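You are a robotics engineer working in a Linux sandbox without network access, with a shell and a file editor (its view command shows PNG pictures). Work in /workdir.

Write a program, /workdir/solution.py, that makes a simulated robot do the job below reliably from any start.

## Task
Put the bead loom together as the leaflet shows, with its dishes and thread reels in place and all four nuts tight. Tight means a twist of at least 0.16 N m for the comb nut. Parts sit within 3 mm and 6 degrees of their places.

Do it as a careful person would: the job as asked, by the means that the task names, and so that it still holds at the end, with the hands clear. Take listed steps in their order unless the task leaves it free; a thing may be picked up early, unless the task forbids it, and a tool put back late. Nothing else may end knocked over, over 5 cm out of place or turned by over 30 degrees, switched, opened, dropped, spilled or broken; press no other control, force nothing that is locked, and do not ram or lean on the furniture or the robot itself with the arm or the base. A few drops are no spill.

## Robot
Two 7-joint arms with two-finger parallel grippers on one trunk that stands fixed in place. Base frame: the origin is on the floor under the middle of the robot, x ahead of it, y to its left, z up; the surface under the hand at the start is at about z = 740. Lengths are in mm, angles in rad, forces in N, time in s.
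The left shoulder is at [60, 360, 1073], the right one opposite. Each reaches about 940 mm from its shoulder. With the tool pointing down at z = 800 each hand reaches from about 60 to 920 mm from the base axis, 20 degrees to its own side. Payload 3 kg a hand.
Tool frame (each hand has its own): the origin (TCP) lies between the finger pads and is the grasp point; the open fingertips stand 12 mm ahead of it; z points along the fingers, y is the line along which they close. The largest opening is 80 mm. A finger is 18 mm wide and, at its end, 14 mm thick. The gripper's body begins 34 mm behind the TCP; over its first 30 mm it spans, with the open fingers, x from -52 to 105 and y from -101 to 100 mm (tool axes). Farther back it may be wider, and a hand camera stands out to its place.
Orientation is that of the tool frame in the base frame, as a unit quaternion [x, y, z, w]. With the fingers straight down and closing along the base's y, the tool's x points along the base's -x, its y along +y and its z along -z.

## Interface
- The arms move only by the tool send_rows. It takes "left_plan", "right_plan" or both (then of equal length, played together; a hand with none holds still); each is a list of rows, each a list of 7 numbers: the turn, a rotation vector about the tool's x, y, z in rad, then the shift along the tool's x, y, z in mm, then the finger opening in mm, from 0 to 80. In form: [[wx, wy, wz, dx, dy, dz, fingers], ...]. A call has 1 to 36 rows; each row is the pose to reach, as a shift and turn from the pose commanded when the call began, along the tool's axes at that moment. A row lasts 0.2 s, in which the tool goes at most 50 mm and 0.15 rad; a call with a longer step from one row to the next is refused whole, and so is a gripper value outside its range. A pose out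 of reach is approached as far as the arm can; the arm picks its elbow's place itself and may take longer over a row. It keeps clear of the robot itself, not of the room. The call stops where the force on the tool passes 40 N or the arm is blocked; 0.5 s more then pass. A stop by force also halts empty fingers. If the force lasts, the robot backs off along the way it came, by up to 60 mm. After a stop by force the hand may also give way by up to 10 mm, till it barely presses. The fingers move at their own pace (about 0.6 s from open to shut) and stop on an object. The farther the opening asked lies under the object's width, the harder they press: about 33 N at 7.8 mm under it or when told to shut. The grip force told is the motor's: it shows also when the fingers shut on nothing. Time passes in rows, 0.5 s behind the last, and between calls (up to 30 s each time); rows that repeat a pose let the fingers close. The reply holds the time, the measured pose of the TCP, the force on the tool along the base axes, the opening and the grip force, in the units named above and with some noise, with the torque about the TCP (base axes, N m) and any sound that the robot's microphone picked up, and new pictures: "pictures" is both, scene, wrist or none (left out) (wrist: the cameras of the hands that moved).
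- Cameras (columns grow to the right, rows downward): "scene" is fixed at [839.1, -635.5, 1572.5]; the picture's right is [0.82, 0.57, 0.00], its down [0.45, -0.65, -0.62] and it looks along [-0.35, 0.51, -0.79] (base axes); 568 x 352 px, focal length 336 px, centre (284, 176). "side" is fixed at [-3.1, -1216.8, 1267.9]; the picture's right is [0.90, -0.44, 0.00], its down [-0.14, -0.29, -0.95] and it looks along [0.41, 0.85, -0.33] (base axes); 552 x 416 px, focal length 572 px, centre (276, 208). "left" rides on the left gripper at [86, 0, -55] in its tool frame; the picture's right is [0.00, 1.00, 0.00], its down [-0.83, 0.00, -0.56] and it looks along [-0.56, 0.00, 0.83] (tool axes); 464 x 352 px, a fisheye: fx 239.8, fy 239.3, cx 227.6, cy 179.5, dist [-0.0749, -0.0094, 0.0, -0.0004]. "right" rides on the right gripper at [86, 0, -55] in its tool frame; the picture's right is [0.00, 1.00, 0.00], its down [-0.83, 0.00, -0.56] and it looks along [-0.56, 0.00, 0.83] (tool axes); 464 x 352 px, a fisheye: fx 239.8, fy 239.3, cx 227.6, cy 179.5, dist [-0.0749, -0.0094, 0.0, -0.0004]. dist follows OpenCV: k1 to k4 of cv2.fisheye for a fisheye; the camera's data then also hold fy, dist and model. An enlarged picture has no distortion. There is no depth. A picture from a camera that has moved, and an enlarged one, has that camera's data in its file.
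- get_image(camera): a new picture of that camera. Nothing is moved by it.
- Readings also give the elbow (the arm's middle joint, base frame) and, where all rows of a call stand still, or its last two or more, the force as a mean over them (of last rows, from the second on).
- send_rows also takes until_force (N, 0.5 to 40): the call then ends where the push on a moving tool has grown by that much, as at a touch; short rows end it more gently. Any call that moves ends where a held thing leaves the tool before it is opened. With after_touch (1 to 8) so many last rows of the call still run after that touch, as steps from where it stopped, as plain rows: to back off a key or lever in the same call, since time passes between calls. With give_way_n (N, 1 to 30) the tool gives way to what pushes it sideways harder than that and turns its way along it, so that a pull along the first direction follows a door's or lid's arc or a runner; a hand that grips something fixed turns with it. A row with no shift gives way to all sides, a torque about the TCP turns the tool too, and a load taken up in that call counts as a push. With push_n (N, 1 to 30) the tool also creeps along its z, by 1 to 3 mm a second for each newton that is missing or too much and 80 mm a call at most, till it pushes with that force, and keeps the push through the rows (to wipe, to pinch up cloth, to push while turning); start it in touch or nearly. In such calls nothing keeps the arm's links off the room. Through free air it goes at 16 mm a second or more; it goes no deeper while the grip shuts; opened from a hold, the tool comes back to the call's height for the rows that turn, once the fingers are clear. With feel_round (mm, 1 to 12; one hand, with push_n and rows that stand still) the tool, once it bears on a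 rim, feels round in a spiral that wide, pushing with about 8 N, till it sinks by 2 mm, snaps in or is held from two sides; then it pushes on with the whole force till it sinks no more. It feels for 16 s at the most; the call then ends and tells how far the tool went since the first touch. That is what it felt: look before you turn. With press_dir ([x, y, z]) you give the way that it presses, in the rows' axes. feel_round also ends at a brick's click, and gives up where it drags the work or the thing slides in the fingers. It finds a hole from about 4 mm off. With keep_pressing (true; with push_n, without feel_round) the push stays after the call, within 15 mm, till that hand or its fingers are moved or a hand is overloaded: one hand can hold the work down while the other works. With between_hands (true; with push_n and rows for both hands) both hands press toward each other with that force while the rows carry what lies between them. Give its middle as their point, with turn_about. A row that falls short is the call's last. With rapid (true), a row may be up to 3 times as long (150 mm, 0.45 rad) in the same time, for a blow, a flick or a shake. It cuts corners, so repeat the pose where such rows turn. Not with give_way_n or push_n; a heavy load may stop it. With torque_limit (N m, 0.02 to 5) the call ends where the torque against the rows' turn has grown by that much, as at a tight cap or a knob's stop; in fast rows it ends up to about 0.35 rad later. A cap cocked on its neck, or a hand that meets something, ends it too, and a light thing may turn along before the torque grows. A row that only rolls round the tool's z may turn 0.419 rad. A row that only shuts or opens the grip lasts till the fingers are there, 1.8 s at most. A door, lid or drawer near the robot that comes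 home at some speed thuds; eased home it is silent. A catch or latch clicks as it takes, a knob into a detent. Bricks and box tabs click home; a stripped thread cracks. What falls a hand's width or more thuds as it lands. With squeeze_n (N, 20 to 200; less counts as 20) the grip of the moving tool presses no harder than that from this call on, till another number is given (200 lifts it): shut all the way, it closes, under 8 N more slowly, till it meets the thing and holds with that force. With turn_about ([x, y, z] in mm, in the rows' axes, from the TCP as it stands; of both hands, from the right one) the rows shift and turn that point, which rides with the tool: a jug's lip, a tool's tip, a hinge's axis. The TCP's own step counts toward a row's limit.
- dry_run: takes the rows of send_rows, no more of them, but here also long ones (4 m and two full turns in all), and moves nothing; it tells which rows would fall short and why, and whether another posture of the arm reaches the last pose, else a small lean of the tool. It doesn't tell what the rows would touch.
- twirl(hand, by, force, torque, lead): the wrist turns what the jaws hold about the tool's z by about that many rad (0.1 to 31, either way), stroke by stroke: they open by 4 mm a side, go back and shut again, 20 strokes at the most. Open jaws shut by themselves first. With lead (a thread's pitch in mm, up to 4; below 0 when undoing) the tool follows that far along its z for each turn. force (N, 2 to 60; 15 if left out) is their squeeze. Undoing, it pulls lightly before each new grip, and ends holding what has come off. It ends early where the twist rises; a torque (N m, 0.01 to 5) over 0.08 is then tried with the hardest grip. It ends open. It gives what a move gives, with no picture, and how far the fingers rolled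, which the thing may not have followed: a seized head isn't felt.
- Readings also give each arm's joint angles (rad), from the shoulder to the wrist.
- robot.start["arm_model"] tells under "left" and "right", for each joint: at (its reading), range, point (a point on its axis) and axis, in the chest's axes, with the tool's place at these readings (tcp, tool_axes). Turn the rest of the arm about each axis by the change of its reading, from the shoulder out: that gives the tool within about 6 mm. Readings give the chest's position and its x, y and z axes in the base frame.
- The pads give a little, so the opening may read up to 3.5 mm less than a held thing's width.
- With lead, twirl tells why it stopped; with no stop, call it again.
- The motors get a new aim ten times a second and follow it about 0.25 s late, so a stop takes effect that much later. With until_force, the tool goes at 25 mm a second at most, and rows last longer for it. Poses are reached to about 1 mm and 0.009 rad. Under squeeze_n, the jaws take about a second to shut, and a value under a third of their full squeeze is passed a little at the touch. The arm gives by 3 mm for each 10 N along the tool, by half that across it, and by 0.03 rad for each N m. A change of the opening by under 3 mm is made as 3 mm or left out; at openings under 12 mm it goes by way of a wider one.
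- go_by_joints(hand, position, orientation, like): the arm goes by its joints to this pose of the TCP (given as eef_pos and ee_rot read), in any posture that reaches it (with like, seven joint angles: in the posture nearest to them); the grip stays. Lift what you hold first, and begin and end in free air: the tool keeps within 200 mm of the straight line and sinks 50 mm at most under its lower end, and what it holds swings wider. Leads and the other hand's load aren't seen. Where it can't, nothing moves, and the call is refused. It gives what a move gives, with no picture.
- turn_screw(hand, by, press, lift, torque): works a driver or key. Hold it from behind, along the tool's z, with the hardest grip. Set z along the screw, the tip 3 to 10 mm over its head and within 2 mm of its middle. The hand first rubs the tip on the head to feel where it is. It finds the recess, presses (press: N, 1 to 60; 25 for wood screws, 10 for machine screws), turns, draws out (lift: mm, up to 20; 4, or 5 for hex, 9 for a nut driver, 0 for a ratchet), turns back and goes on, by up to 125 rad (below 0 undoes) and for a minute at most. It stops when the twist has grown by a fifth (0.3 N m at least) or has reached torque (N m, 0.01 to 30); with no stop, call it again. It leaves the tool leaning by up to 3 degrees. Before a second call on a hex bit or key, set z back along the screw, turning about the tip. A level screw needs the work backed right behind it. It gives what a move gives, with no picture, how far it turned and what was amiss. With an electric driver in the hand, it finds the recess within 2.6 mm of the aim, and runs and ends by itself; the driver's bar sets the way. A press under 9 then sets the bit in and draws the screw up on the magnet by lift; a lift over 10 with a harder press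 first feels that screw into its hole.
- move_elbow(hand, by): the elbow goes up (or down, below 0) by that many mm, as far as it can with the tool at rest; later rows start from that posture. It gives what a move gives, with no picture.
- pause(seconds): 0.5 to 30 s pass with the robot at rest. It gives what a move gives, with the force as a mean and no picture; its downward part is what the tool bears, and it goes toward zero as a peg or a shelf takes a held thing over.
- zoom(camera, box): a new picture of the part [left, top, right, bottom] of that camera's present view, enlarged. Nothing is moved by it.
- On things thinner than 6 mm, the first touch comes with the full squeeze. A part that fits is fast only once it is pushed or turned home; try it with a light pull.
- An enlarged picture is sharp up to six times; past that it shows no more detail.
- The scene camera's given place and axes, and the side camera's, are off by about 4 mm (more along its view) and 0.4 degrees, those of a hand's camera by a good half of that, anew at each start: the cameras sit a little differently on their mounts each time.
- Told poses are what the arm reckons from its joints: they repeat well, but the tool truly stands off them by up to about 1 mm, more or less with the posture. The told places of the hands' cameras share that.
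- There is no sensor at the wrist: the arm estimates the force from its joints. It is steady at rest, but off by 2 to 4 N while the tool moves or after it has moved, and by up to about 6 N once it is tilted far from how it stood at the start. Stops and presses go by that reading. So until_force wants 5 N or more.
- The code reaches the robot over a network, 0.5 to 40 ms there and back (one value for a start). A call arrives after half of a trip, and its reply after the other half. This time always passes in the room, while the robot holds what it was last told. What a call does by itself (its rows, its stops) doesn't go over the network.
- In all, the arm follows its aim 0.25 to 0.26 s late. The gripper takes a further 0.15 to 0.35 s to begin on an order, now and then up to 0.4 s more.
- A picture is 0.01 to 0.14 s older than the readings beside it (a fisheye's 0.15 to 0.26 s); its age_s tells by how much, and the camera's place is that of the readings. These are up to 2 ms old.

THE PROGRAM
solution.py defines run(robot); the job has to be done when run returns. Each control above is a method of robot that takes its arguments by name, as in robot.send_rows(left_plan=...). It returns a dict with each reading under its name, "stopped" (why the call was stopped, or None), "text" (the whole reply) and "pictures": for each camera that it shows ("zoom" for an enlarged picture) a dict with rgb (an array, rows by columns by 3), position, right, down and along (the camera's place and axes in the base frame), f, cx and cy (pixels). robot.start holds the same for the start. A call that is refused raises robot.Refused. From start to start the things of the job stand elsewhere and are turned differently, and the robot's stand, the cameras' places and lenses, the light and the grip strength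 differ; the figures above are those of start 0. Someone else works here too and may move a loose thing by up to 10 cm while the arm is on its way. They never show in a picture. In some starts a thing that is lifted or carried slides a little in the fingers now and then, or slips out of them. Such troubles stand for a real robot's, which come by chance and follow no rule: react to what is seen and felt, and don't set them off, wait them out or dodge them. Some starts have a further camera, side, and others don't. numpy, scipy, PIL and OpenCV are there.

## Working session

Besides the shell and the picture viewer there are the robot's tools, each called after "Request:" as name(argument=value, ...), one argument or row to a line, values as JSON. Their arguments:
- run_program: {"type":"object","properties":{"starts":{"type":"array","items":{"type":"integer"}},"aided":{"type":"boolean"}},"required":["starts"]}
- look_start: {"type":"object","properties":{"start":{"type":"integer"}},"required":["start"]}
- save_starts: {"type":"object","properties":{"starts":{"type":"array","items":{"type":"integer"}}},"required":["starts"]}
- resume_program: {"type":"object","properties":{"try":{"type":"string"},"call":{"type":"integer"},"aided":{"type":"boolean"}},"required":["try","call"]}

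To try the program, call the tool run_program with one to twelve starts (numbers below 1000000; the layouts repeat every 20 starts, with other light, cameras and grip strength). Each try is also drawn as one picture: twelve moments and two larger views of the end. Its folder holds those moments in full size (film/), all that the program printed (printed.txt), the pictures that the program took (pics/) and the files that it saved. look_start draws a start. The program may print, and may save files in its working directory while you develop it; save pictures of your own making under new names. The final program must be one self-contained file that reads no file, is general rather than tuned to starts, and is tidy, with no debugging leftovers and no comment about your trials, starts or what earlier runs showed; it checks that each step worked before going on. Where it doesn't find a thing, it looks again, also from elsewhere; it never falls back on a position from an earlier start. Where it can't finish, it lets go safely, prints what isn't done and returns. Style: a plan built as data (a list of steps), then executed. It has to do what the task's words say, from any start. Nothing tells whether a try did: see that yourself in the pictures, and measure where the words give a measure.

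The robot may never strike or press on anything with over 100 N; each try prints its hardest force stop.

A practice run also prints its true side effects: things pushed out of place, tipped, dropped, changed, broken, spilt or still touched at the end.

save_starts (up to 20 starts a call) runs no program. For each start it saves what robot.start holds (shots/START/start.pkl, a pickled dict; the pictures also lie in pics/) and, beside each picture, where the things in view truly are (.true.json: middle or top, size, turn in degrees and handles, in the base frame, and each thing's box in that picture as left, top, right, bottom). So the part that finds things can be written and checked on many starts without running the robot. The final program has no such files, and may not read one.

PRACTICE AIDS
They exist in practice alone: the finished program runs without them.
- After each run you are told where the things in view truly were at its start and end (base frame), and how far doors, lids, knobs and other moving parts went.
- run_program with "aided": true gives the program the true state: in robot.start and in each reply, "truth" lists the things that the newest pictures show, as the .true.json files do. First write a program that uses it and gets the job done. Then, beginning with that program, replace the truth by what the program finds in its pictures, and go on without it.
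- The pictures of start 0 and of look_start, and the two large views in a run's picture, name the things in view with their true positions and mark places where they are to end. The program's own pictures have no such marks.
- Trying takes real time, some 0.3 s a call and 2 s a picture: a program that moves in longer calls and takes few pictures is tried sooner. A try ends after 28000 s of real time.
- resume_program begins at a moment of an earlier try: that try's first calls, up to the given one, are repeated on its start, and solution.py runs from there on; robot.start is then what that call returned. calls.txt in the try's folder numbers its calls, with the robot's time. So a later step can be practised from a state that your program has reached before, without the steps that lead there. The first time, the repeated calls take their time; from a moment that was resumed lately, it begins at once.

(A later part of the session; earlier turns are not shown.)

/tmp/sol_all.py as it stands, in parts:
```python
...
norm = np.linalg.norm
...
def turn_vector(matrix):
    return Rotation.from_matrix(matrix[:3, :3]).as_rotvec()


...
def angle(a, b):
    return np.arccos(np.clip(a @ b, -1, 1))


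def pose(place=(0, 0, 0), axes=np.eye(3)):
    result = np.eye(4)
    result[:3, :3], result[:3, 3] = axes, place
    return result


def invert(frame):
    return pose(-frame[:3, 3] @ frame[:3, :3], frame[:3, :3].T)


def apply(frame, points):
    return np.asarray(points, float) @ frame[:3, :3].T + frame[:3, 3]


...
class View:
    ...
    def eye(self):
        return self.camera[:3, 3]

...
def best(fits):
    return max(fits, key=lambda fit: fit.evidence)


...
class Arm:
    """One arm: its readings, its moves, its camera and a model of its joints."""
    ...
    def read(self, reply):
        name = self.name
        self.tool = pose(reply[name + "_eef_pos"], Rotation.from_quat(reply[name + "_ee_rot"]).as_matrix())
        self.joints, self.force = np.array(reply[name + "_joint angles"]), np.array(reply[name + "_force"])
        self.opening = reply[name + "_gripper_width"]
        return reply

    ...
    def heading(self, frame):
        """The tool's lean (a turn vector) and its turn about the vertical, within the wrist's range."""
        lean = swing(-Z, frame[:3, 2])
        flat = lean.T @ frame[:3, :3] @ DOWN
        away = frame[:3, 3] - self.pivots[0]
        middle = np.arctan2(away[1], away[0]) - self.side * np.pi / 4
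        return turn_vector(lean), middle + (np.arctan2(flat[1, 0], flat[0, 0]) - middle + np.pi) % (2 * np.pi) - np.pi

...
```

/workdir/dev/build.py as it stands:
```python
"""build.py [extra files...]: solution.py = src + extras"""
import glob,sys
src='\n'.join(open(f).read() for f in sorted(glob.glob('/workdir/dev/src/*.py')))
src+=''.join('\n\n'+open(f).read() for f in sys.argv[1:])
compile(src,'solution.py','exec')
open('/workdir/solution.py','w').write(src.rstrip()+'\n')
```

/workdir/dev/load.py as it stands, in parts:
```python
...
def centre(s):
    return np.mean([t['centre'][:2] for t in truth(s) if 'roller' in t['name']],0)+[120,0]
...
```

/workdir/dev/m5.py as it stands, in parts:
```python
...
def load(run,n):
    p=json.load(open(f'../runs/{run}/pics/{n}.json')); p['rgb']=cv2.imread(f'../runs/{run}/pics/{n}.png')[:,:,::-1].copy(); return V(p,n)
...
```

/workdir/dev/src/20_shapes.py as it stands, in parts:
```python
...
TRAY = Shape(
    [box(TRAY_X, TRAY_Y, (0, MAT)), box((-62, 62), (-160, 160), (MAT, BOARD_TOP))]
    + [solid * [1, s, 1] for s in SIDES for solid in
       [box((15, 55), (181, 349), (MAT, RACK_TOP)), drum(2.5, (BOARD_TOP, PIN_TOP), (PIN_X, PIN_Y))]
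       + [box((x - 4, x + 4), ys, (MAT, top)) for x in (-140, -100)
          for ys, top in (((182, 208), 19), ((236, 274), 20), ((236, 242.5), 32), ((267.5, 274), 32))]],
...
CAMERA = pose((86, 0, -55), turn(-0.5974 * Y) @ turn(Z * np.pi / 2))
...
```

```bash
cd /workdir/dev; cat > x_log.py <<'E'
import pickle, time, traceback, builtins
_G=globals(); _D=dict(views=[],events=[]); _S=dict(clock=0,truth=[],log=None,t0=time.time(),calls=0)
np.set_printoptions(precision=2,suppress=True,linewidth=200)
def print(*a):
    _S['log'].write(f"{_S['clock']:7.1f} #{_S['calls']} v{len(_D['views'])-1} "+' '.join(map(str,a))+'\n'); _S['log'].flush()
class _Robot:
    def __init__(s,r): s.r=r; s.start=r.start; s.Refused=r.Refused
    def __getattr__(s,n):
        def f(**k):
            _S['calls']+=1; rep=getattr(s.r,n)(**k)
            _S['clock']=rep.get('clock',_S['clock']); _S['last']=rep
            if rep.get('truth'): _S['truth']=rep['truth']
            if n in('send_rows','twirl'):
                extra={x:rep[x] for x in rep if not x.startswith(('left','right','chest','stop')) and x not in('text','pictures','truth','clock')}
                if (rep.get('stopped') and ('until_force' not in k or 'touch' not in rep['stopped'])) or extra: print('   ',n,{x:k[x] for x in k if not x.endswith('plan')},(rep.get('stopped') or '')[:200],extra)
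            return rep
        return f
def _name(shape): return next(n for n in('DISH','REEL','NUT','ROLLER','COMB','CHEEK','TRAY','LEAFLET') if _G[n] is shape)
def _event(tag,n,*pieces): _D['events'].append((tag,list(range(len(_D['views'])-n,len(_D['views']))),[(_name(s),f) for s,f in pieces]))
def _err(kind,frame):
    T=[t for t in _S['truth'] if t['name'].split()[-1]==kind.name.split()[-1]]
    if not T: return ''
    c=apply(frame,{'CHEEK':(0,-2.5,36),'COMB':(0,0,2.75)}.get(_name(kind.shape),(0,0,0)))
    t=min(T,key=lambda t:norm(c-t['centre'])); return f"TRUE-err {c-t['centre']} tilt {t['tilt']}"
def _diff(a,b,axes=np.eye(3)): return f"{(b[:3,3]-a[:3,3])@axes} {np.degrees(turn_vector(b[:3,:3]@a[:3,:3].T))@axes}"
def _wrap(name):
    def deco(f):
        old=_G[name]; _G[name]=lambda *a,**k: f(old,*a,**k)
    return deco
_look=Arm.look
def _look2(self,points):
    v=_look(self,points)
    _D['views'].append(dict(png=cv2.imencode('.jpg',v.rgb,[1,96])[1],camera=v.camera,tool=v.tool,opening=v.opening,f=v.focal,cx=v.centre[0]+.5,cy=v.centre[1]+.5,arm=self.name)); return v
Arm.look=_look2
_fits=[]
@_wrap('refine')
def _(old,*a,**k):
    f=old(*a,**k); _fits.append(f); del _fits[:-30]; return f
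@_wrap('calibrate')
def _(old,room,arm):
    old(room,arm); print('calibrated',arm.name,_diff(CAMERA,arm.mount),room.tray[:3,3]); _event('cal',5,(TRAY,room.tray))
@_wrap('find_leaflet')
def _(old,room,views):
    f=old(room,views); print('leaflet',None if f is None else _diff(room.table,f)); return f
@_wrap('identify')
def _(old,kinds,views,others,spot,floors):
    k,f=old(kinds,views,others,spot,floors); print('  identify',spot,k and k.name,f'{f.share:.2f}',f.frame[:3,3],f'tilt {np.degrees(angle(f.frame[:3,2],Z)):.0f}',_err(k,f.frame) if k else '')
    _event(f'id {f.share:.2f}',len(views),*([(k.shape,f.frame)] if k else [])); return k,f
@_wrap('take')
def _(old,room,g):
    t=g.part.frame@g.twin@g.grip; print('  take',g.part.kind.name,g.arm.name,f'cost {g.cost:.2f} lean {np.degrees(np.arccos(-t[2,2])):.0f} yaw {np.degrees(g.arm.heading(t)[1]):.0f}',g.part.frame[:3,3])
    old(room,g); print('  held',g.arm.opening,g.arm.load.frame[:3,3])
@_wrap('refit')
def _(old,room,part,views):
    a=part.frame
    try: old(room,part,views)
    finally: f=_fits[-2]; print('  refit',_diff(a,f.frame),f'{f.share:.2f} {_fits[-1].share:.2f}',_err(part.kind,f.frame)); _event('refit',len(views),(part.kind.shape,f.frame))
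@_wrap('measure_load')
def _(old,arm):
    a=arm.load.frame; del _fits[:]; r=old(arm); k=arm.load.kind; b=best(_fits[1:]); T=invert(arm.tool)
    print('  inhand',_diff(a,arm.load.frame),f'kept {_fits[0].share:.2f}/{_fits[0].evidence:.1f} slid {b.share:.2f}/{b.evidence:.1f}',_diff(a,T@b.frame),_err(k,arm.tool@arm.load.frame)); _event('hand',1,(k.shape,arm.tool@arm.load.frame)); _D['views'][-1]['before']=arm.tool@a; _D['views'][-1]['truth']=_S['truth']; return r
@_wrap('measure_tray')
def _(old,room,arm,seat):
    a=room.tray
    try: old(room,arm,seat)
    finally:
        p=pose(seat[:3,3]); print('  tray',_diff(a@p,room.tray@p),f'z {room.tray[2,3]:.1f} share {_fits[-1].share:.2f}'); _event('tray',1,(TRAY,room.tray),*[(q.kind.shape,q.frame) for q in room.parts if q.seated])
@_wrap('slide_in')
def _(old,arm,goal,entry):
    c=_S['calls']; r=old(arm,goal,entry); print('  slide',r,arm.tool[:3,3]-goal[:3,3],'F',arm.force,'calls',_S['calls']-c); return r
@_wrap('confirm')
def _(old,room,arm,part,seat):
    try: old(room,arm,part,seat)
    finally: print('  confirm',_diff(room.tray@seat,part.frame),f'{_fits[-1].share:.2f}',_err(part.kind,room.tray@seat)); _event('confirm',1,(part.kind.shape,part.frame))
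@_wrap('set_down')
def _(old,room,arm):
    p=old(room,arm); print('  set down',p.frame[:3,3],f'tilt {np.degrees(angle(p.frame[:3,2],Z)):.0f}'); return p
_trouble=[]
@_wrap('carry_out')
def _(old,room,step):
    print('==',step.title,f"real {time.time()-_S['t0']:.0f} cpu {time.process_time():.0f}"); _S['room']=room; return old(room,step)
@_wrap('recover')
def _(old,room,setback):
    _trouble.append(f"{_S['clock']:.0f}:{str(setback)[:40]}"); return old(room,setback)
@_wrap('run')
def _(old,robot):
    _S['log']=open('log.txt','w')
    try: old(_Robot(robot))
    except Exception: print(traceback.format_exc())
    pickle.dump(_D,open('out.pkl','wb'))
    builtins.print(len(_trouble),'setbacks;',open('log.txt').read().strip().split('\n')[-1][:110])
E
python build.py x_log.py 2>&1 || (cd /workdir; python dev/build.py dev/x_log.py)
```

```text
(no output)
```

Request:
run_program(
  starts=[2,0],
  aided=true,
)

```text
start 2: the program ran to its end; ended at 1537 s after 727 calls; force stops 0; side effects: none; picture: runs/012_start2/film.png
truly, at the start (base frame, mm): loom cheek middle [580.0, 153.0, 808.0], turned -90.0 degrees; loom cheek middle [580.0, 253.0, 808.0], turned -90.0 degrees; loom cheek middle [580.0, -282.0, 808.0], turned 90.0 degrees; loom cheek middle [580.0, -382.0, 808.0], turned 90.0 degrees; warp roller middle [425.0, 190.0, 772.0], turned 90.0 degrees; warp comb middle [425.0, 130.0, 768.0], turned -90.0 degrees; bead dish middle [317.0, -223.0, 751.0], turned 59.0 degrees; thread reel middle [426.0, 67.0, 768.0], turned 40.0 degrees; warp roller middle [425.0, -320.0, 772.0], turned 90.0 degrees; warp comb middle [425.0, -260.0, 768.0], turned -90.0 degrees; bead dish middle [320.0, 49.0, 751.0], turned -53.0 degrees; thread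 reel middle [453.0, 359.0, 756.0], turned 36.0 degrees; comb nut middle [310.0, 125.0, 747.0], turned -43.0 degrees; comb nut middle [529.0, 349.0, 747.0], turned -55.0 degrees; comb nut middle [666.0, -369.0, 747.0], turned -105.0 degrees; comb nut middle [526.0, -348.0, 759.0], turned -8.0 degrees
truly, at the end (base frame, mm): loom cheek middle [587.0, 63.0, 812.0], turned -91.0 degrees; loom cheek middle [503.0, 63.0, 812.0], turned -91.0 degrees; loom cheek middle [587.0, -192.0, 812.0], turned 90.0 degrees; loom cheek middle [503.0, -193.0, 812.0], turned 89.0 degrees; warp roller middle [545.0, 77.0, 812.0], turned 90.0 degrees; warp comb middle [545.0, 47.0, 851.0], turned -90.0 degrees; bead dish middle [523.0, -100.0, 780.0], turned -61.0 degrees; thread reel middle [584.0, -30.0, 792.0], turned -21.0 degrees; warp roller middle [546.0, -207.0, 812.0], turned 90.0 degrees; warp comb middle [546.0, -177.0, 851.0], turned -89.0 degrees; bead dish middle [523.0, -31.0, 780.0], turned -174.0 degrees; thread reel middle [584.0, -98.0, 792.0], turned -69.0 degrees; comb nut middle [587.0, 47.0, 861.0], turned 167.0 degrees; comb nut middle [503.0, 47.0, 861.0], turned -175.0 degrees; comb nut middle [503.0, -177.0, 861.0], turned -120.0 degrees; comb nut middle [587.0, -177.0, 861.0], turned 19.0 degrees
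0 setbacks;  1537.0 #727 v123 The loom is put together.

start 0: the program ran to its end; ended at 1592 s after 736 calls; force stops 0; side effects: none; picture: runs/012_start0/film.png
truly, at the start (base frame, mm): loom cheek middle [630.0, 153.0, 808.0], turned -90.0 degrees; loom cheek middle [630.0, 253.0, 808.0], turned -90.0 degrees; loom cheek middle [630.0, -282.0, 808.0], turned 90.0 degrees; loom cheek middle [630.0, -382.0, 808.0], turned 90.0 degrees; warp roller middle [475.0, 190.0, 772.0], turned 90.0 degrees; warp comb middle [475.0, 130.0, 768.0], turned -90.0 degrees; bead dish middle [384.0, -47.0, 759.0], turned -101.0 degrees; thread reel middle [505.0, -364.0, 768.0], turned 125.0 degrees; warp roller middle [475.0, -320.0, 772.0], turned 90.0 degrees; warp comb middle [475.0, -260.0, 768.0], turned -90.0 degrees; bead dish middle [672.0, -337.0, 763.0], turned -93.0 degrees; thread reel middle [591.0, 237.0, 768.0], turned 148.0 degrees; comb nut middle [535.0, 245.0, 759.0], turned -44.0 degrees; comb nut middle [396.0, 282.0, 759.0], turned 30.0 degrees; comb nut middle [427.0, -444.0, 751.0], turned 17.0 degrees; comb nut middle [649.0, -464.0, 747.0], turned -150.0 degrees
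truly, at the end (base frame, mm): loom cheek middle [637.0, 63.0, 812.0], turned -90.0 degrees; loom cheek middle [553.0, 63.0, 812.0], turned -90.0 degrees; loom cheek middle [637.0, -192.0, 812.0], turned 89.0 degrees; loom cheek middle [553.0, -192.0, 812.0], turned 89.0 degrees; warp roller middle [595.0, 77.0, 812.0], turned 90.0 degrees; warp comb middle [595.0, 47.0, 851.0], turned -89.0 degrees; bead dish middle [574.0, -31.0, 780.0], turned 18.0 degrees; thread reel middle [634.0, -30.0, 792.0], turned 66.0 degrees; warp roller middle [596.0, -207.0, 812.0], turned 90.0 degrees; warp comb middle [595.0, -177.0, 851.0], turned -89.0 degrees; bead dish middle [573.0, -98.0, 780.0], turned -48.0 degrees; thread reel middle [633.0, -99.0, 792.0], turned 112.0 degrees; comb nut middle [637.0, 48.0, 861.0], turned -75.0 degrees; comb nut middle [553.0, 47.0, 861.0], turned -54.0 degrees; comb nut middle [553.0, -177.0, 861.0], turned 21.0 degrees; comb nut middle [637.0, -176.0, 861.0], turned 134.0 degrees
7 setbacks;  1592.3 #736 v128 The loom is put together.
```

```bash
cd /workdir; cut -c1-210 runs/012_start0/log.txt | sed -E 's/ +/ /g' | head -150
```

```text
 0.0 #0 v-1 == find the board real 0 cpu 1
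 23.3 #23 v5 calibrated right [1.49 0.47 0.7 ] [ 0.12 0.17 -0.03] [594.96 -65.54 740. ]
 46.4 #42 v10 calibrated left [-1.77 0.1 0.24] [ 0.14 -0.03 0.13] [595.27 -64.18 740. ]
 46.4 #42 v10 == find the loose parts real 37 cpu 5
 81.6 #76 v18 leaflet [127.11 -24.72 0. ] [-0. 0. -1.]
 96.6 #85 v20 identify [373.27 -50.18 752. ] bead dish 0.87 [384.22 -47.36 759.01] tilt 26 TRUE-err [ 0.22 -0.36 0.01] tilt 26
 112.8 #94 v22 identify [589.27 237.82 764. ] green reel 0.79 [590.67 237.79 768.17] tilt 0 TRUE-err [-0.33 0.79 0.17] tilt 0
 129.1 #103 v24 identify [ 425.27 -446.18 752. ] comb nut 0.80 [ 425.71 -444.07 750.1 ] tilt 60 TRUE-err [-1.29 -0.07 -0.9 ] tilt 59
 141.3 #111 v26 identify [ 505.27 -362.18 764. ] yellow reel 0.84 [ 504.31 -364.21 767.57] tilt 0 TRUE-err [-0.69 -0.21 -0.43] tilt 0
 162.6 #120 v28 identify [ 681.27 -330.18 752. ] bead dish 0.88 [ 671.59 -337.36 762.14] tilt 0 TRUE-err [-0.41 -0.36 -0.86] tilt 0
 185.7 #129 v30 identify [ 649.27 -462.18 752. ] comb nut 0.81 [ 648.23 -464.57 746.71] tilt 0 TRUE-err [-0.77 -0.57 -0.29] tilt 0
 198.5 #138 v32 identify [537.27 245.82 764. ] comb nut 0.81 [534.29 245.84 759.43] tilt 0 TRUE-err [-0.71 0.84 0.43] tilt 0
 208.6 #146 v34 identify [637.27 57.82 788. ] comb nut 0.50 [637.1 58.15 783.1 ] tilt 95 TRUE-err [ 102.1 -186.85 24.1 ] tilt 0
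 217.7 #154 v36 identify [393.27 281.82 752. ] comb nut 0.81 [395.11 282.4 759.45] tilt 0 TRUE-err [-0.89 0.4 0.45] tilt 0
 217.7 #154 v36 == left dish real 201 cpu 53
 217.7 #154 v36 take bead dish left cost 0.59 lean 18 yaw -181 [384.22 -47.36 759.01]
 232.1 #162 v38 refit [0.51 1.12 0.16] [ 0.31 -0.07 0.31] 0.85 0.82 TRUE-err [0.73 0.76 0.17] tilt 26
 239.7 #167 v38 held 42.4 [ 0.69 -0. 13.32]
 245.5 #171 v39 inhand [ 0.11 -0.02 0.26] [ 0.03 -0.02 -0.01] kept 0.74/3.5 slid 0.59/2.1 [-3.44 -0.14 2.33] [-0.04 -2.11 0.02] TRUE-err [0.1 1.17 0.43] tilt 0
 246.8 #173 v40 tray [-0.3 0.46 -0.08] [ 0.01 -0.01 0.44] z 739.9 share 0.63
 254.2 #179 v40 send_rows {'until_force': 6} stopped in row 11 (left hand): the force on the tool changed by as much as was asked; the commanded pose now lies on the row's line, as far along as the tool go
 254.2 #179 v40 slide True [ 0.71 -0.34 1.01] F [0.5 1.8 2.2] calls 6
 258.1 #183 v41 confirm [ 0.68 -0.29 0.95] [-0.03 -0.15 0.03] 0.91 TRUE-err [-1.01 1.29 -1.08] tilt 0
 258.1 #183 v41 == right dish real 245 cpu 55
 258.1 #183 v41 take bead dish right cost 0.77 lean 7 yaw 0 [ 673.67 -336.12 762.04]
 263.4 #184 v41 send_rows {} stopped in row 20 (left hand): the arm was blocked (forearm on something outside); the commanded pose is now the measured one {'the left forearm leant on something, up to 104 N
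 263.4 #184 v41 right dish: the left arm did not get where it should: stopped in row 20 (left hand): the arm was blocked (forearm on something outside); the commanded pose is now the measured one
 263.4 #184 v41 take bead dish right cost 0.77 lean 7 yaw 0 [ 673.67 -336.12 762.04]
 266.9 #186 v41 send_rows {} {'the left forearm leant on something, up to 29 N': ''}
 270.1 #190 v42 send_rows {} {'the left forearm leant on something, up to 13 N': ''}
 271.1 #192 v43 refit [ 0.63 -0.49 -3.19] [-0.01 0.01 0.37] 0.49 0.61 TRUE-err [ 2.29 0.39 -4.15] tilt 0
 271.1 #192 v43 right dish: the bead dish has to be looked for
 272.6 #194 v43 send_rows {} {'the left forearm leant on something, up to 16 N': ''}
 280.1 #198 v44 send_rows {} {'the left forearm leant on something, up to 22 N': ''}
 281.1 #200 v45 identify [ 673.67 -336.12 763.9 ] bead dish 0.88 [ 671.45 -337.21 762.11] tilt 0 TRUE-err [-0.55 -0.21 -0.89] tilt 0
 281.1 #200 v45 take bead dish right cost 0.77 lean 8 yaw -1 [ 671.45 -337.21 762.11]
 290.4 #202 v45 send_rows {} {'the left forearm leant on something, up to 17 N': ''}
 292.8 #206 v46 send_rows {} {'the left forearm leant on something, up to 21 N': ''}
 293.8 #208 v47 refit [-0.03 -0.13 0.2 ] [-0. -0.01 -0.04] 0.92 0.90 TRUE-err [-0.59 -0.34 -0.7 ] tilt 0
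 294.7 #209 v47 send_rows {} {'the left forearm leant on something, up to 17 N': ''}
 297.2 #210 v47 send_rows {'until_force': 9} {'the left forearm leant on something, up to 17 N': ''}
 298.1 #211 v47 send_rows {} {'the left forearm leant on something, up to 14 N': ''}
 299.1 #212 v47 send_rows {} {'the left forearm leant on something, up to 14 N': ''}
 300.0 #213 v47 send_rows {} {'the left forearm leant on something, up to 14 N': ''}
 300.9 #214 v47 send_rows {} {'the left forearm leant on something, up to 14 N': ''}
 302.5 #215 v47 send_rows {} {'the left forearm leant on something, up to 14 N': ''}
 304.0 #216 v47 send_rows {} {'the left forearm leant on something, up to 15 N': ''}
 304.0 #216 v47 held 43.2 [ 0.17 0. 12.92]
 308.3 #218 v47 send_rows {} {'the left forearm leant on something, up to 18 N': ''}
 309.3 #220 v48 inhand [-0.01 -0.01 -0.02] [-0.01 -0.02 -0. ] kept 0.86/4.7 slid 0.46/0.8 [-1.84 0.24 1.57] [0.12 5.66 0. ] TRUE-err [-0.84 -0.53 -0.49] tilt 0
 310.6 #222 v49 tray [-1.01 -2.1 0.37] [-0. 0.02 -0.88] z 740.3 share 0.67
 311.7 #223 v49 send_rows {} {'the left forearm leant on something, up to 13 N': ''}
 312.6 #224 v49 send_rows {} {'the left forearm leant on something, up to 15 N': ''}
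 313.6 #225 v49 send_rows {} {'the left forearm leant on something, up to 14 N': ''}
 314.5 #226 v49 send_rows {} {'the left forearm leant on something, up to 14 N': ''}
 315.4 #227 v49 send_rows {} {'the left forearm leant on something, up to 14 N': ''}
 318.4 #228 v49 send_rows {'until_force': 6} stopped in row 12 (right hand): the force on the tool changed by as much as was asked; the commanded pose now lies on the row's line, as far along as the tool g
 318.4 #228 v49 slide True [ 0.27 -0.05 0.04] F [1.3 0.5 0.7] calls 6
 319.3 #229 v49 send_rows {} {'the left forearm leant on something, up to 16 N': ''}
 321.0 #230 v49 send_rows {} {'the left forearm leant on something, up to 15 N': ''}
 322.0 #232 v50 confirm [0.26 0.94 0.16] [-0.06 -0.02 0.07] 0.91 TRUE-err [-0.54 -1.8 -0.72] tilt 0
 322.0 #232 v50 == yellow reel on the left pin real 316 cpu 60
 322.0 #232 v50 take yellow reel right cost 0.79 lean 0 yaw 90 [ 501.49 -365.3 767.82]
 328.1 #234 v50 send_rows {} {'the left forearm leant on something, up to 27 N': ''}
 330.6 #238 v51 send_rows {} {'the left forearm leant on something, up to 25 N': ''}
 331.6 #240 v52 refit [2.88 0.57 0.08] [ 0. 0.01 -0.03] 0.77 0.88 TRUE-err [-0.63 -0.74 -0.09] tilt 0
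 332.5 #241 v52 send_rows {} {'the left forearm leant on something, up to 16 N': ''}
 335.0 #242 v52 send_rows {'until_force': 9} {'the left forearm leant on something, up to 17 N': ''}
 335.9 #243 v52 send_rows {} {'the left forearm leant on something, up to 13 N': ''}
 336.9 #244 v52 send_rows {} {'the left forearm leant on something, up to 14 N': ''}
 337.8 #245 v52 send_rows {} {'the left forearm leant on something, up to 13 N': ''}
 338.7 #246 v52 send_rows {} {'the left forearm leant on something, up to 14 N': ''}
 339.8 #247 v52 send_rows {} {'the left forearm leant on something, up to 14 N': ''}
 341.3 #248 v52 send_rows {} {'the left forearm leant on something, up to 17 N': ''}
 341.3 #248 v52 held 25.6 [-0.36 0. 6.19]
 344.7 #250 v52 send_rows {} {'the left forearm leant on something, up to 20 N': ''}
 345.7 #252 v53 inhand [-0.23 0. 0.43] [-0.04 -0.18 -0. ] kept 0.87/5.4 slid 0.85/5.2 [-1.13 -0.14 0.9 ] [ 0.04 -0.55 -0. ] TRUE-err [-0.46 -0.88 -1.32] tilt 0
 347.0 #254 v54 tray [ 0.49 1.16 -0.24] [-0.01 -0. 0.82] z 740.0 share 0.82
 348.2 #255 v54 send_rows {} {'the left forearm leant on something, up to 14 N': ''}
 349.1 #256 v54 send_rows {} {'the left forearm leant on something, up to 14 N': ''}
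 350.0 #257 v54 send_rows {} {'the left forearm leant on something, up to 14 N': ''}
 350.9 #258 v54 send_rows {} {'the left forearm leant on something, up to 14 N': ''}
 358.1 #259 v54 send_rows {'until_force': 6} stopped in row 33 (right hand): the force on the tool changed by as much as was asked; the commanded pose now lies on the row's line, as far along as the tool g
 358.1 #259 v54 slide True [-0.22 -0.26 -1.07] F [2. 0.9 1.3] calls 5
 359.0 #260 v54 send_rows {} {'the left forearm leant on something, up to 15 N': ''}
 360.7 #261 v54 send_rows {} {'the left forearm leant on something, up to 14 N': ''}
 361.7 #263 v55 confirm [-0.22 -0.09 -1.09] [ 0.17 -0.24 0.04] 0.88 TRUE-err [-0.48 -1.15 0.25] tilt 0
 361.7 #263 v55 == green reel on the right pin real 371 cpu 64
 361.7 #263 v55 take green reel right cost 1.51 lean 15 yaw 180 [589.13 236.56 768.2 ]
 368.5 #265 v55 send_rows {} {'the left forearm leant on something, up to 18 N': ''}
 371.9 #269 v56 send_rows {} {'the left forearm leant on something, up to 16 N': ''}
 372.9 #271 v57 refit [ 1.89 -0.01 -0.87] [ 0. -0.01 -0.07] 0.79 0.78 TRUE-err [ 0.02 -0.45 -0.67] tilt 0
 373.9 #272 v57 send_rows {} {'the left forearm leant on something, up to 15 N': ''}
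 376.4 #273 v57 send_rows {'until_force': 9} {'the left forearm leant on something, up to 15 N': ''}
 377.3 #274 v57 send_rows {} {'the left forearm leant on something, up to 14 N': ''}
 378.2 #275 v57 send_rows {} {'the left forearm leant on something, up to 14 N': ''}
 379.1 #276 v57 send_rows {} {'the left forearm leant on something, up to 14 N': ''}
 380.2 #277 v57 send_rows {} {'the left forearm leant on something, up to 14 N': ''}
 381.3 #278 v57 send_rows {} {'the left forearm leant on something, up to 14 N': ''}
 382.8 #279 v57 send_rows {} {'the left forearm leant on something, up to 15 N': ''}
 382.8 #279 v57 held 25.2 [-0.82 -0. 10.92]
 387.4 #281 v57 send_rows {} {'the left forearm leant on something, up to 34 N': '', 'hardest press of base, trunk or arm so far': '33 N'}
 388.4 #283 v58 inhand [ 0.32 -0.03 0.58] [ 0.02 -0.42 0.01] kept 0.82/4.4 slid 0.76/3.8 [-1.61 0.1 1.39] [ 0. -2.56 -0.01] TRUE-err [-0.01 -0.38 -1.54] tilt 1
 389.7 #285 v59 tray [-0.65 -0.45 0.62] [ 0. 0. -0.6] z 740.7 share 0.70
 390.9 #286 v59 send_rows {} {'the left forearm leant on something, up to 16 N': '', 'hardest press of base, trunk or arm so far': '33 N'}
 391.8 #287 v59 send_rows {} {'the left forearm leant on something, up to 15 N': '', 'hardest press of base, trunk or arm so far': '33 N'}
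 392.7 #288 v59 send_rows {} {'the left forearm leant on something, up to 16 N': '', 'hardest press of base, trunk or arm so far': '33 N'}
 399.9 #289 v59 send_rows {'until_force': 6} stopped in row 33 (right hand): the force on the tool changed by as much as was asked; the commanded pose now lies on the row's line, as far along as the tool g
 399.9 #289 v59 slide True [-0.35 0.22 -1.8 ] F [1.7 0.9 0.7] calls 4
 401.1 #290 v59 send_rows {} {'the left forearm leant on something, up to 19 N': '', 'hardest press of base, trunk or arm so far': '33 N'}
 402.8 #291 v59 send_rows {} {'the left forearm leant on something, up to 19 N': '', 'hardest press of base, trunk or arm so far': '33 N'}
 403.8 #293 v60 confirm [-0.47 0.04 -1.48] [0.52 1.64 0.02] 0.77 TRUE-err [ 0.28 -0.59 0.87] tilt 0
 403.8 #293 v60 == nuts out of the loom's way real 428 cpu 66
 403.8 #293 v60 == far left cheek real 430 cpu 68
 403.8 #293 v60 take loom cheek left cost 0.28 lean 0 yaw -90 [631.39 149.42 772.67]
 412.7 #294 v60 send_rows {} {'the left forearm leant on something, up to 26 N': '', 'hardest press of base, trunk or arm so far': '33 N'}
 415.2 #296 v60 send_rows {} {'the left forearm leant on something, up to 16 N': '', 'hardest press of base, trunk or arm so far': '33 N'}
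 418.3 #300 v61 send_rows {} {'hardest press of base, trunk or arm so far': '33 N'}
 419.3 #302 v62 refit [-1.35 1.39 -1.18] [ 0. -0.01 0.41] 0.83 0.83 TRUE-err [ 0.03 0.31 -0.52] tilt 0
 420.2 #303 v62 send_rows {} {'hardest press of base, trunk or arm so far': '33 N'}
 422.8 #304 v62 send_rows {'until_force': 9} {'hardest press of base, trunk or arm so far': '33 N'}
 423.7 #305 v62 send_rows {} {'hardest press of base, trunk or arm so far': '33 N'}
 424.6 #306 v62 send_rows {} {'hardest press of base, trunk or arm so far': '33 N'}
 425.5 #307 v62 send_rows {} {'hardest press of base, trunk or arm so far': '33 N'}
 426.4 #308 v62 send_rows {} {'hardest press of base, trunk or arm so far': '33 N'}
 427.5 #309 v62 send_rows {} {'hardest press of base, trunk or arm so far': '33 N'}
 429.0 #310 v62 send_rows {} {'hardest press of base, trunk or arm so far': '33 N'}
 429.0 #310 v62 held 12.0 [11.1 -0. 60.1]
 431.0 #312 v62 send_rows {} {'hardest press of base, trunk or arm so far': '33 N'}
 432.0 #314 v63 inhand [-0.18 0.03 -0.02] [ 0.01 -0.02 0.02] kept 0.85/5.1 slid 0.77/4.3 [-3.19 0.04 1.3 ] [-0.03 -2.02 0.06] TRUE-err [-0.25 0.48 -0.77] tilt 0
 433.3 #316 v64 tray [-0.66 1.95 -0.73] [-0. -0. 0.17] z 739.9 share 0.75
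 434.4 #317 v64 send_rows {} {'hardest press of base, trunk or arm so far': '33 N'}
 435.4 #318 v64 send_rows {} {'hardest press of base, trunk or arm so far': '33 N'}
 436.3 #319 v64 send_rows {} {'hardest press of base, trunk or arm so far': '33 N'}
 437.2 #320 v64 send_rows {} {'hardest press of base, trunk or arm so far': '33 N'}
 438.1 #321 v64 send_rows {} {'hardest press of base, trunk or arm so far': '33 N'}
 441.9 #322 v64 send_rows {'until_force': 6} stopped in row 17 (left hand): the force on the tool changed by as much as was asked; the commanded pose now lies on the row's line, as far along as the tool go
 441.9 #322 v64 slide True [ 0.42 -0.7 -0.53] F [1.2 0.6 2.5] calls 6
 443.1 #323 v64 send_rows {} {'hardest press of base, trunk or arm so far': '33 N'}
 444.8 #324 v64 send_rows {} {'hardest press of base, trunk or arm so far': '33 N'}
 445.8 #326 v65 confirm [ 0.26 -0.76 -1.07] [-0.09 0.1 -0.06] 0.83 TRUE-err [ 0.33 0.85 -0.06] tilt 0
 445.8 #326 v65 == near left cheek real 479 cpu 70
 445.8 #326 v65 take loom cheek left cost 0.70 lean 15 yaw -90 [630.61 251.36 771.93]
 448.3 #328 v65 send_rows {} stopped in row 5 (left hand): the arm was blocked; the commanded pose is now the measured one {'the left forearm leant on something, up to 83 N': '', 'hardest press of base, tr
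 448.3 #328 v65 near left cheek: the left arm did not get where it should: stopped in row 5 (left hand): the arm was blocked; the commanded pose is now the measured one
 448.3 #328 v65 take loom cheek left cost 0.70 lean 15 yaw -90 [630.61 251.36 771.93]
 450.5 #330 v65 send_rows {} stopped in row 3 (left hand): the arm was blocked; the commanded pose is now the measured one {'the left forearm leant on something, up to 11 N': '', 'hardest press of base, tr
 450.5 #330 v65 near left cheek: the left arm did not get where it should: stopped in row 3 (left hand): the arm was blocked; the commanded pose is now the measured one
 450.5 #330 v65 take loom cheek left cost 0.70 lean 15 yaw -90 [630.61 251.36 771.93]
 452.4 #332 v65 send_rows {} stopped in row 2 (left hand): the arm was blocked; the commanded pose is now the measured one {'the left forearm leant on something, up to 21 N': '', 'hardest press of base, tr
```

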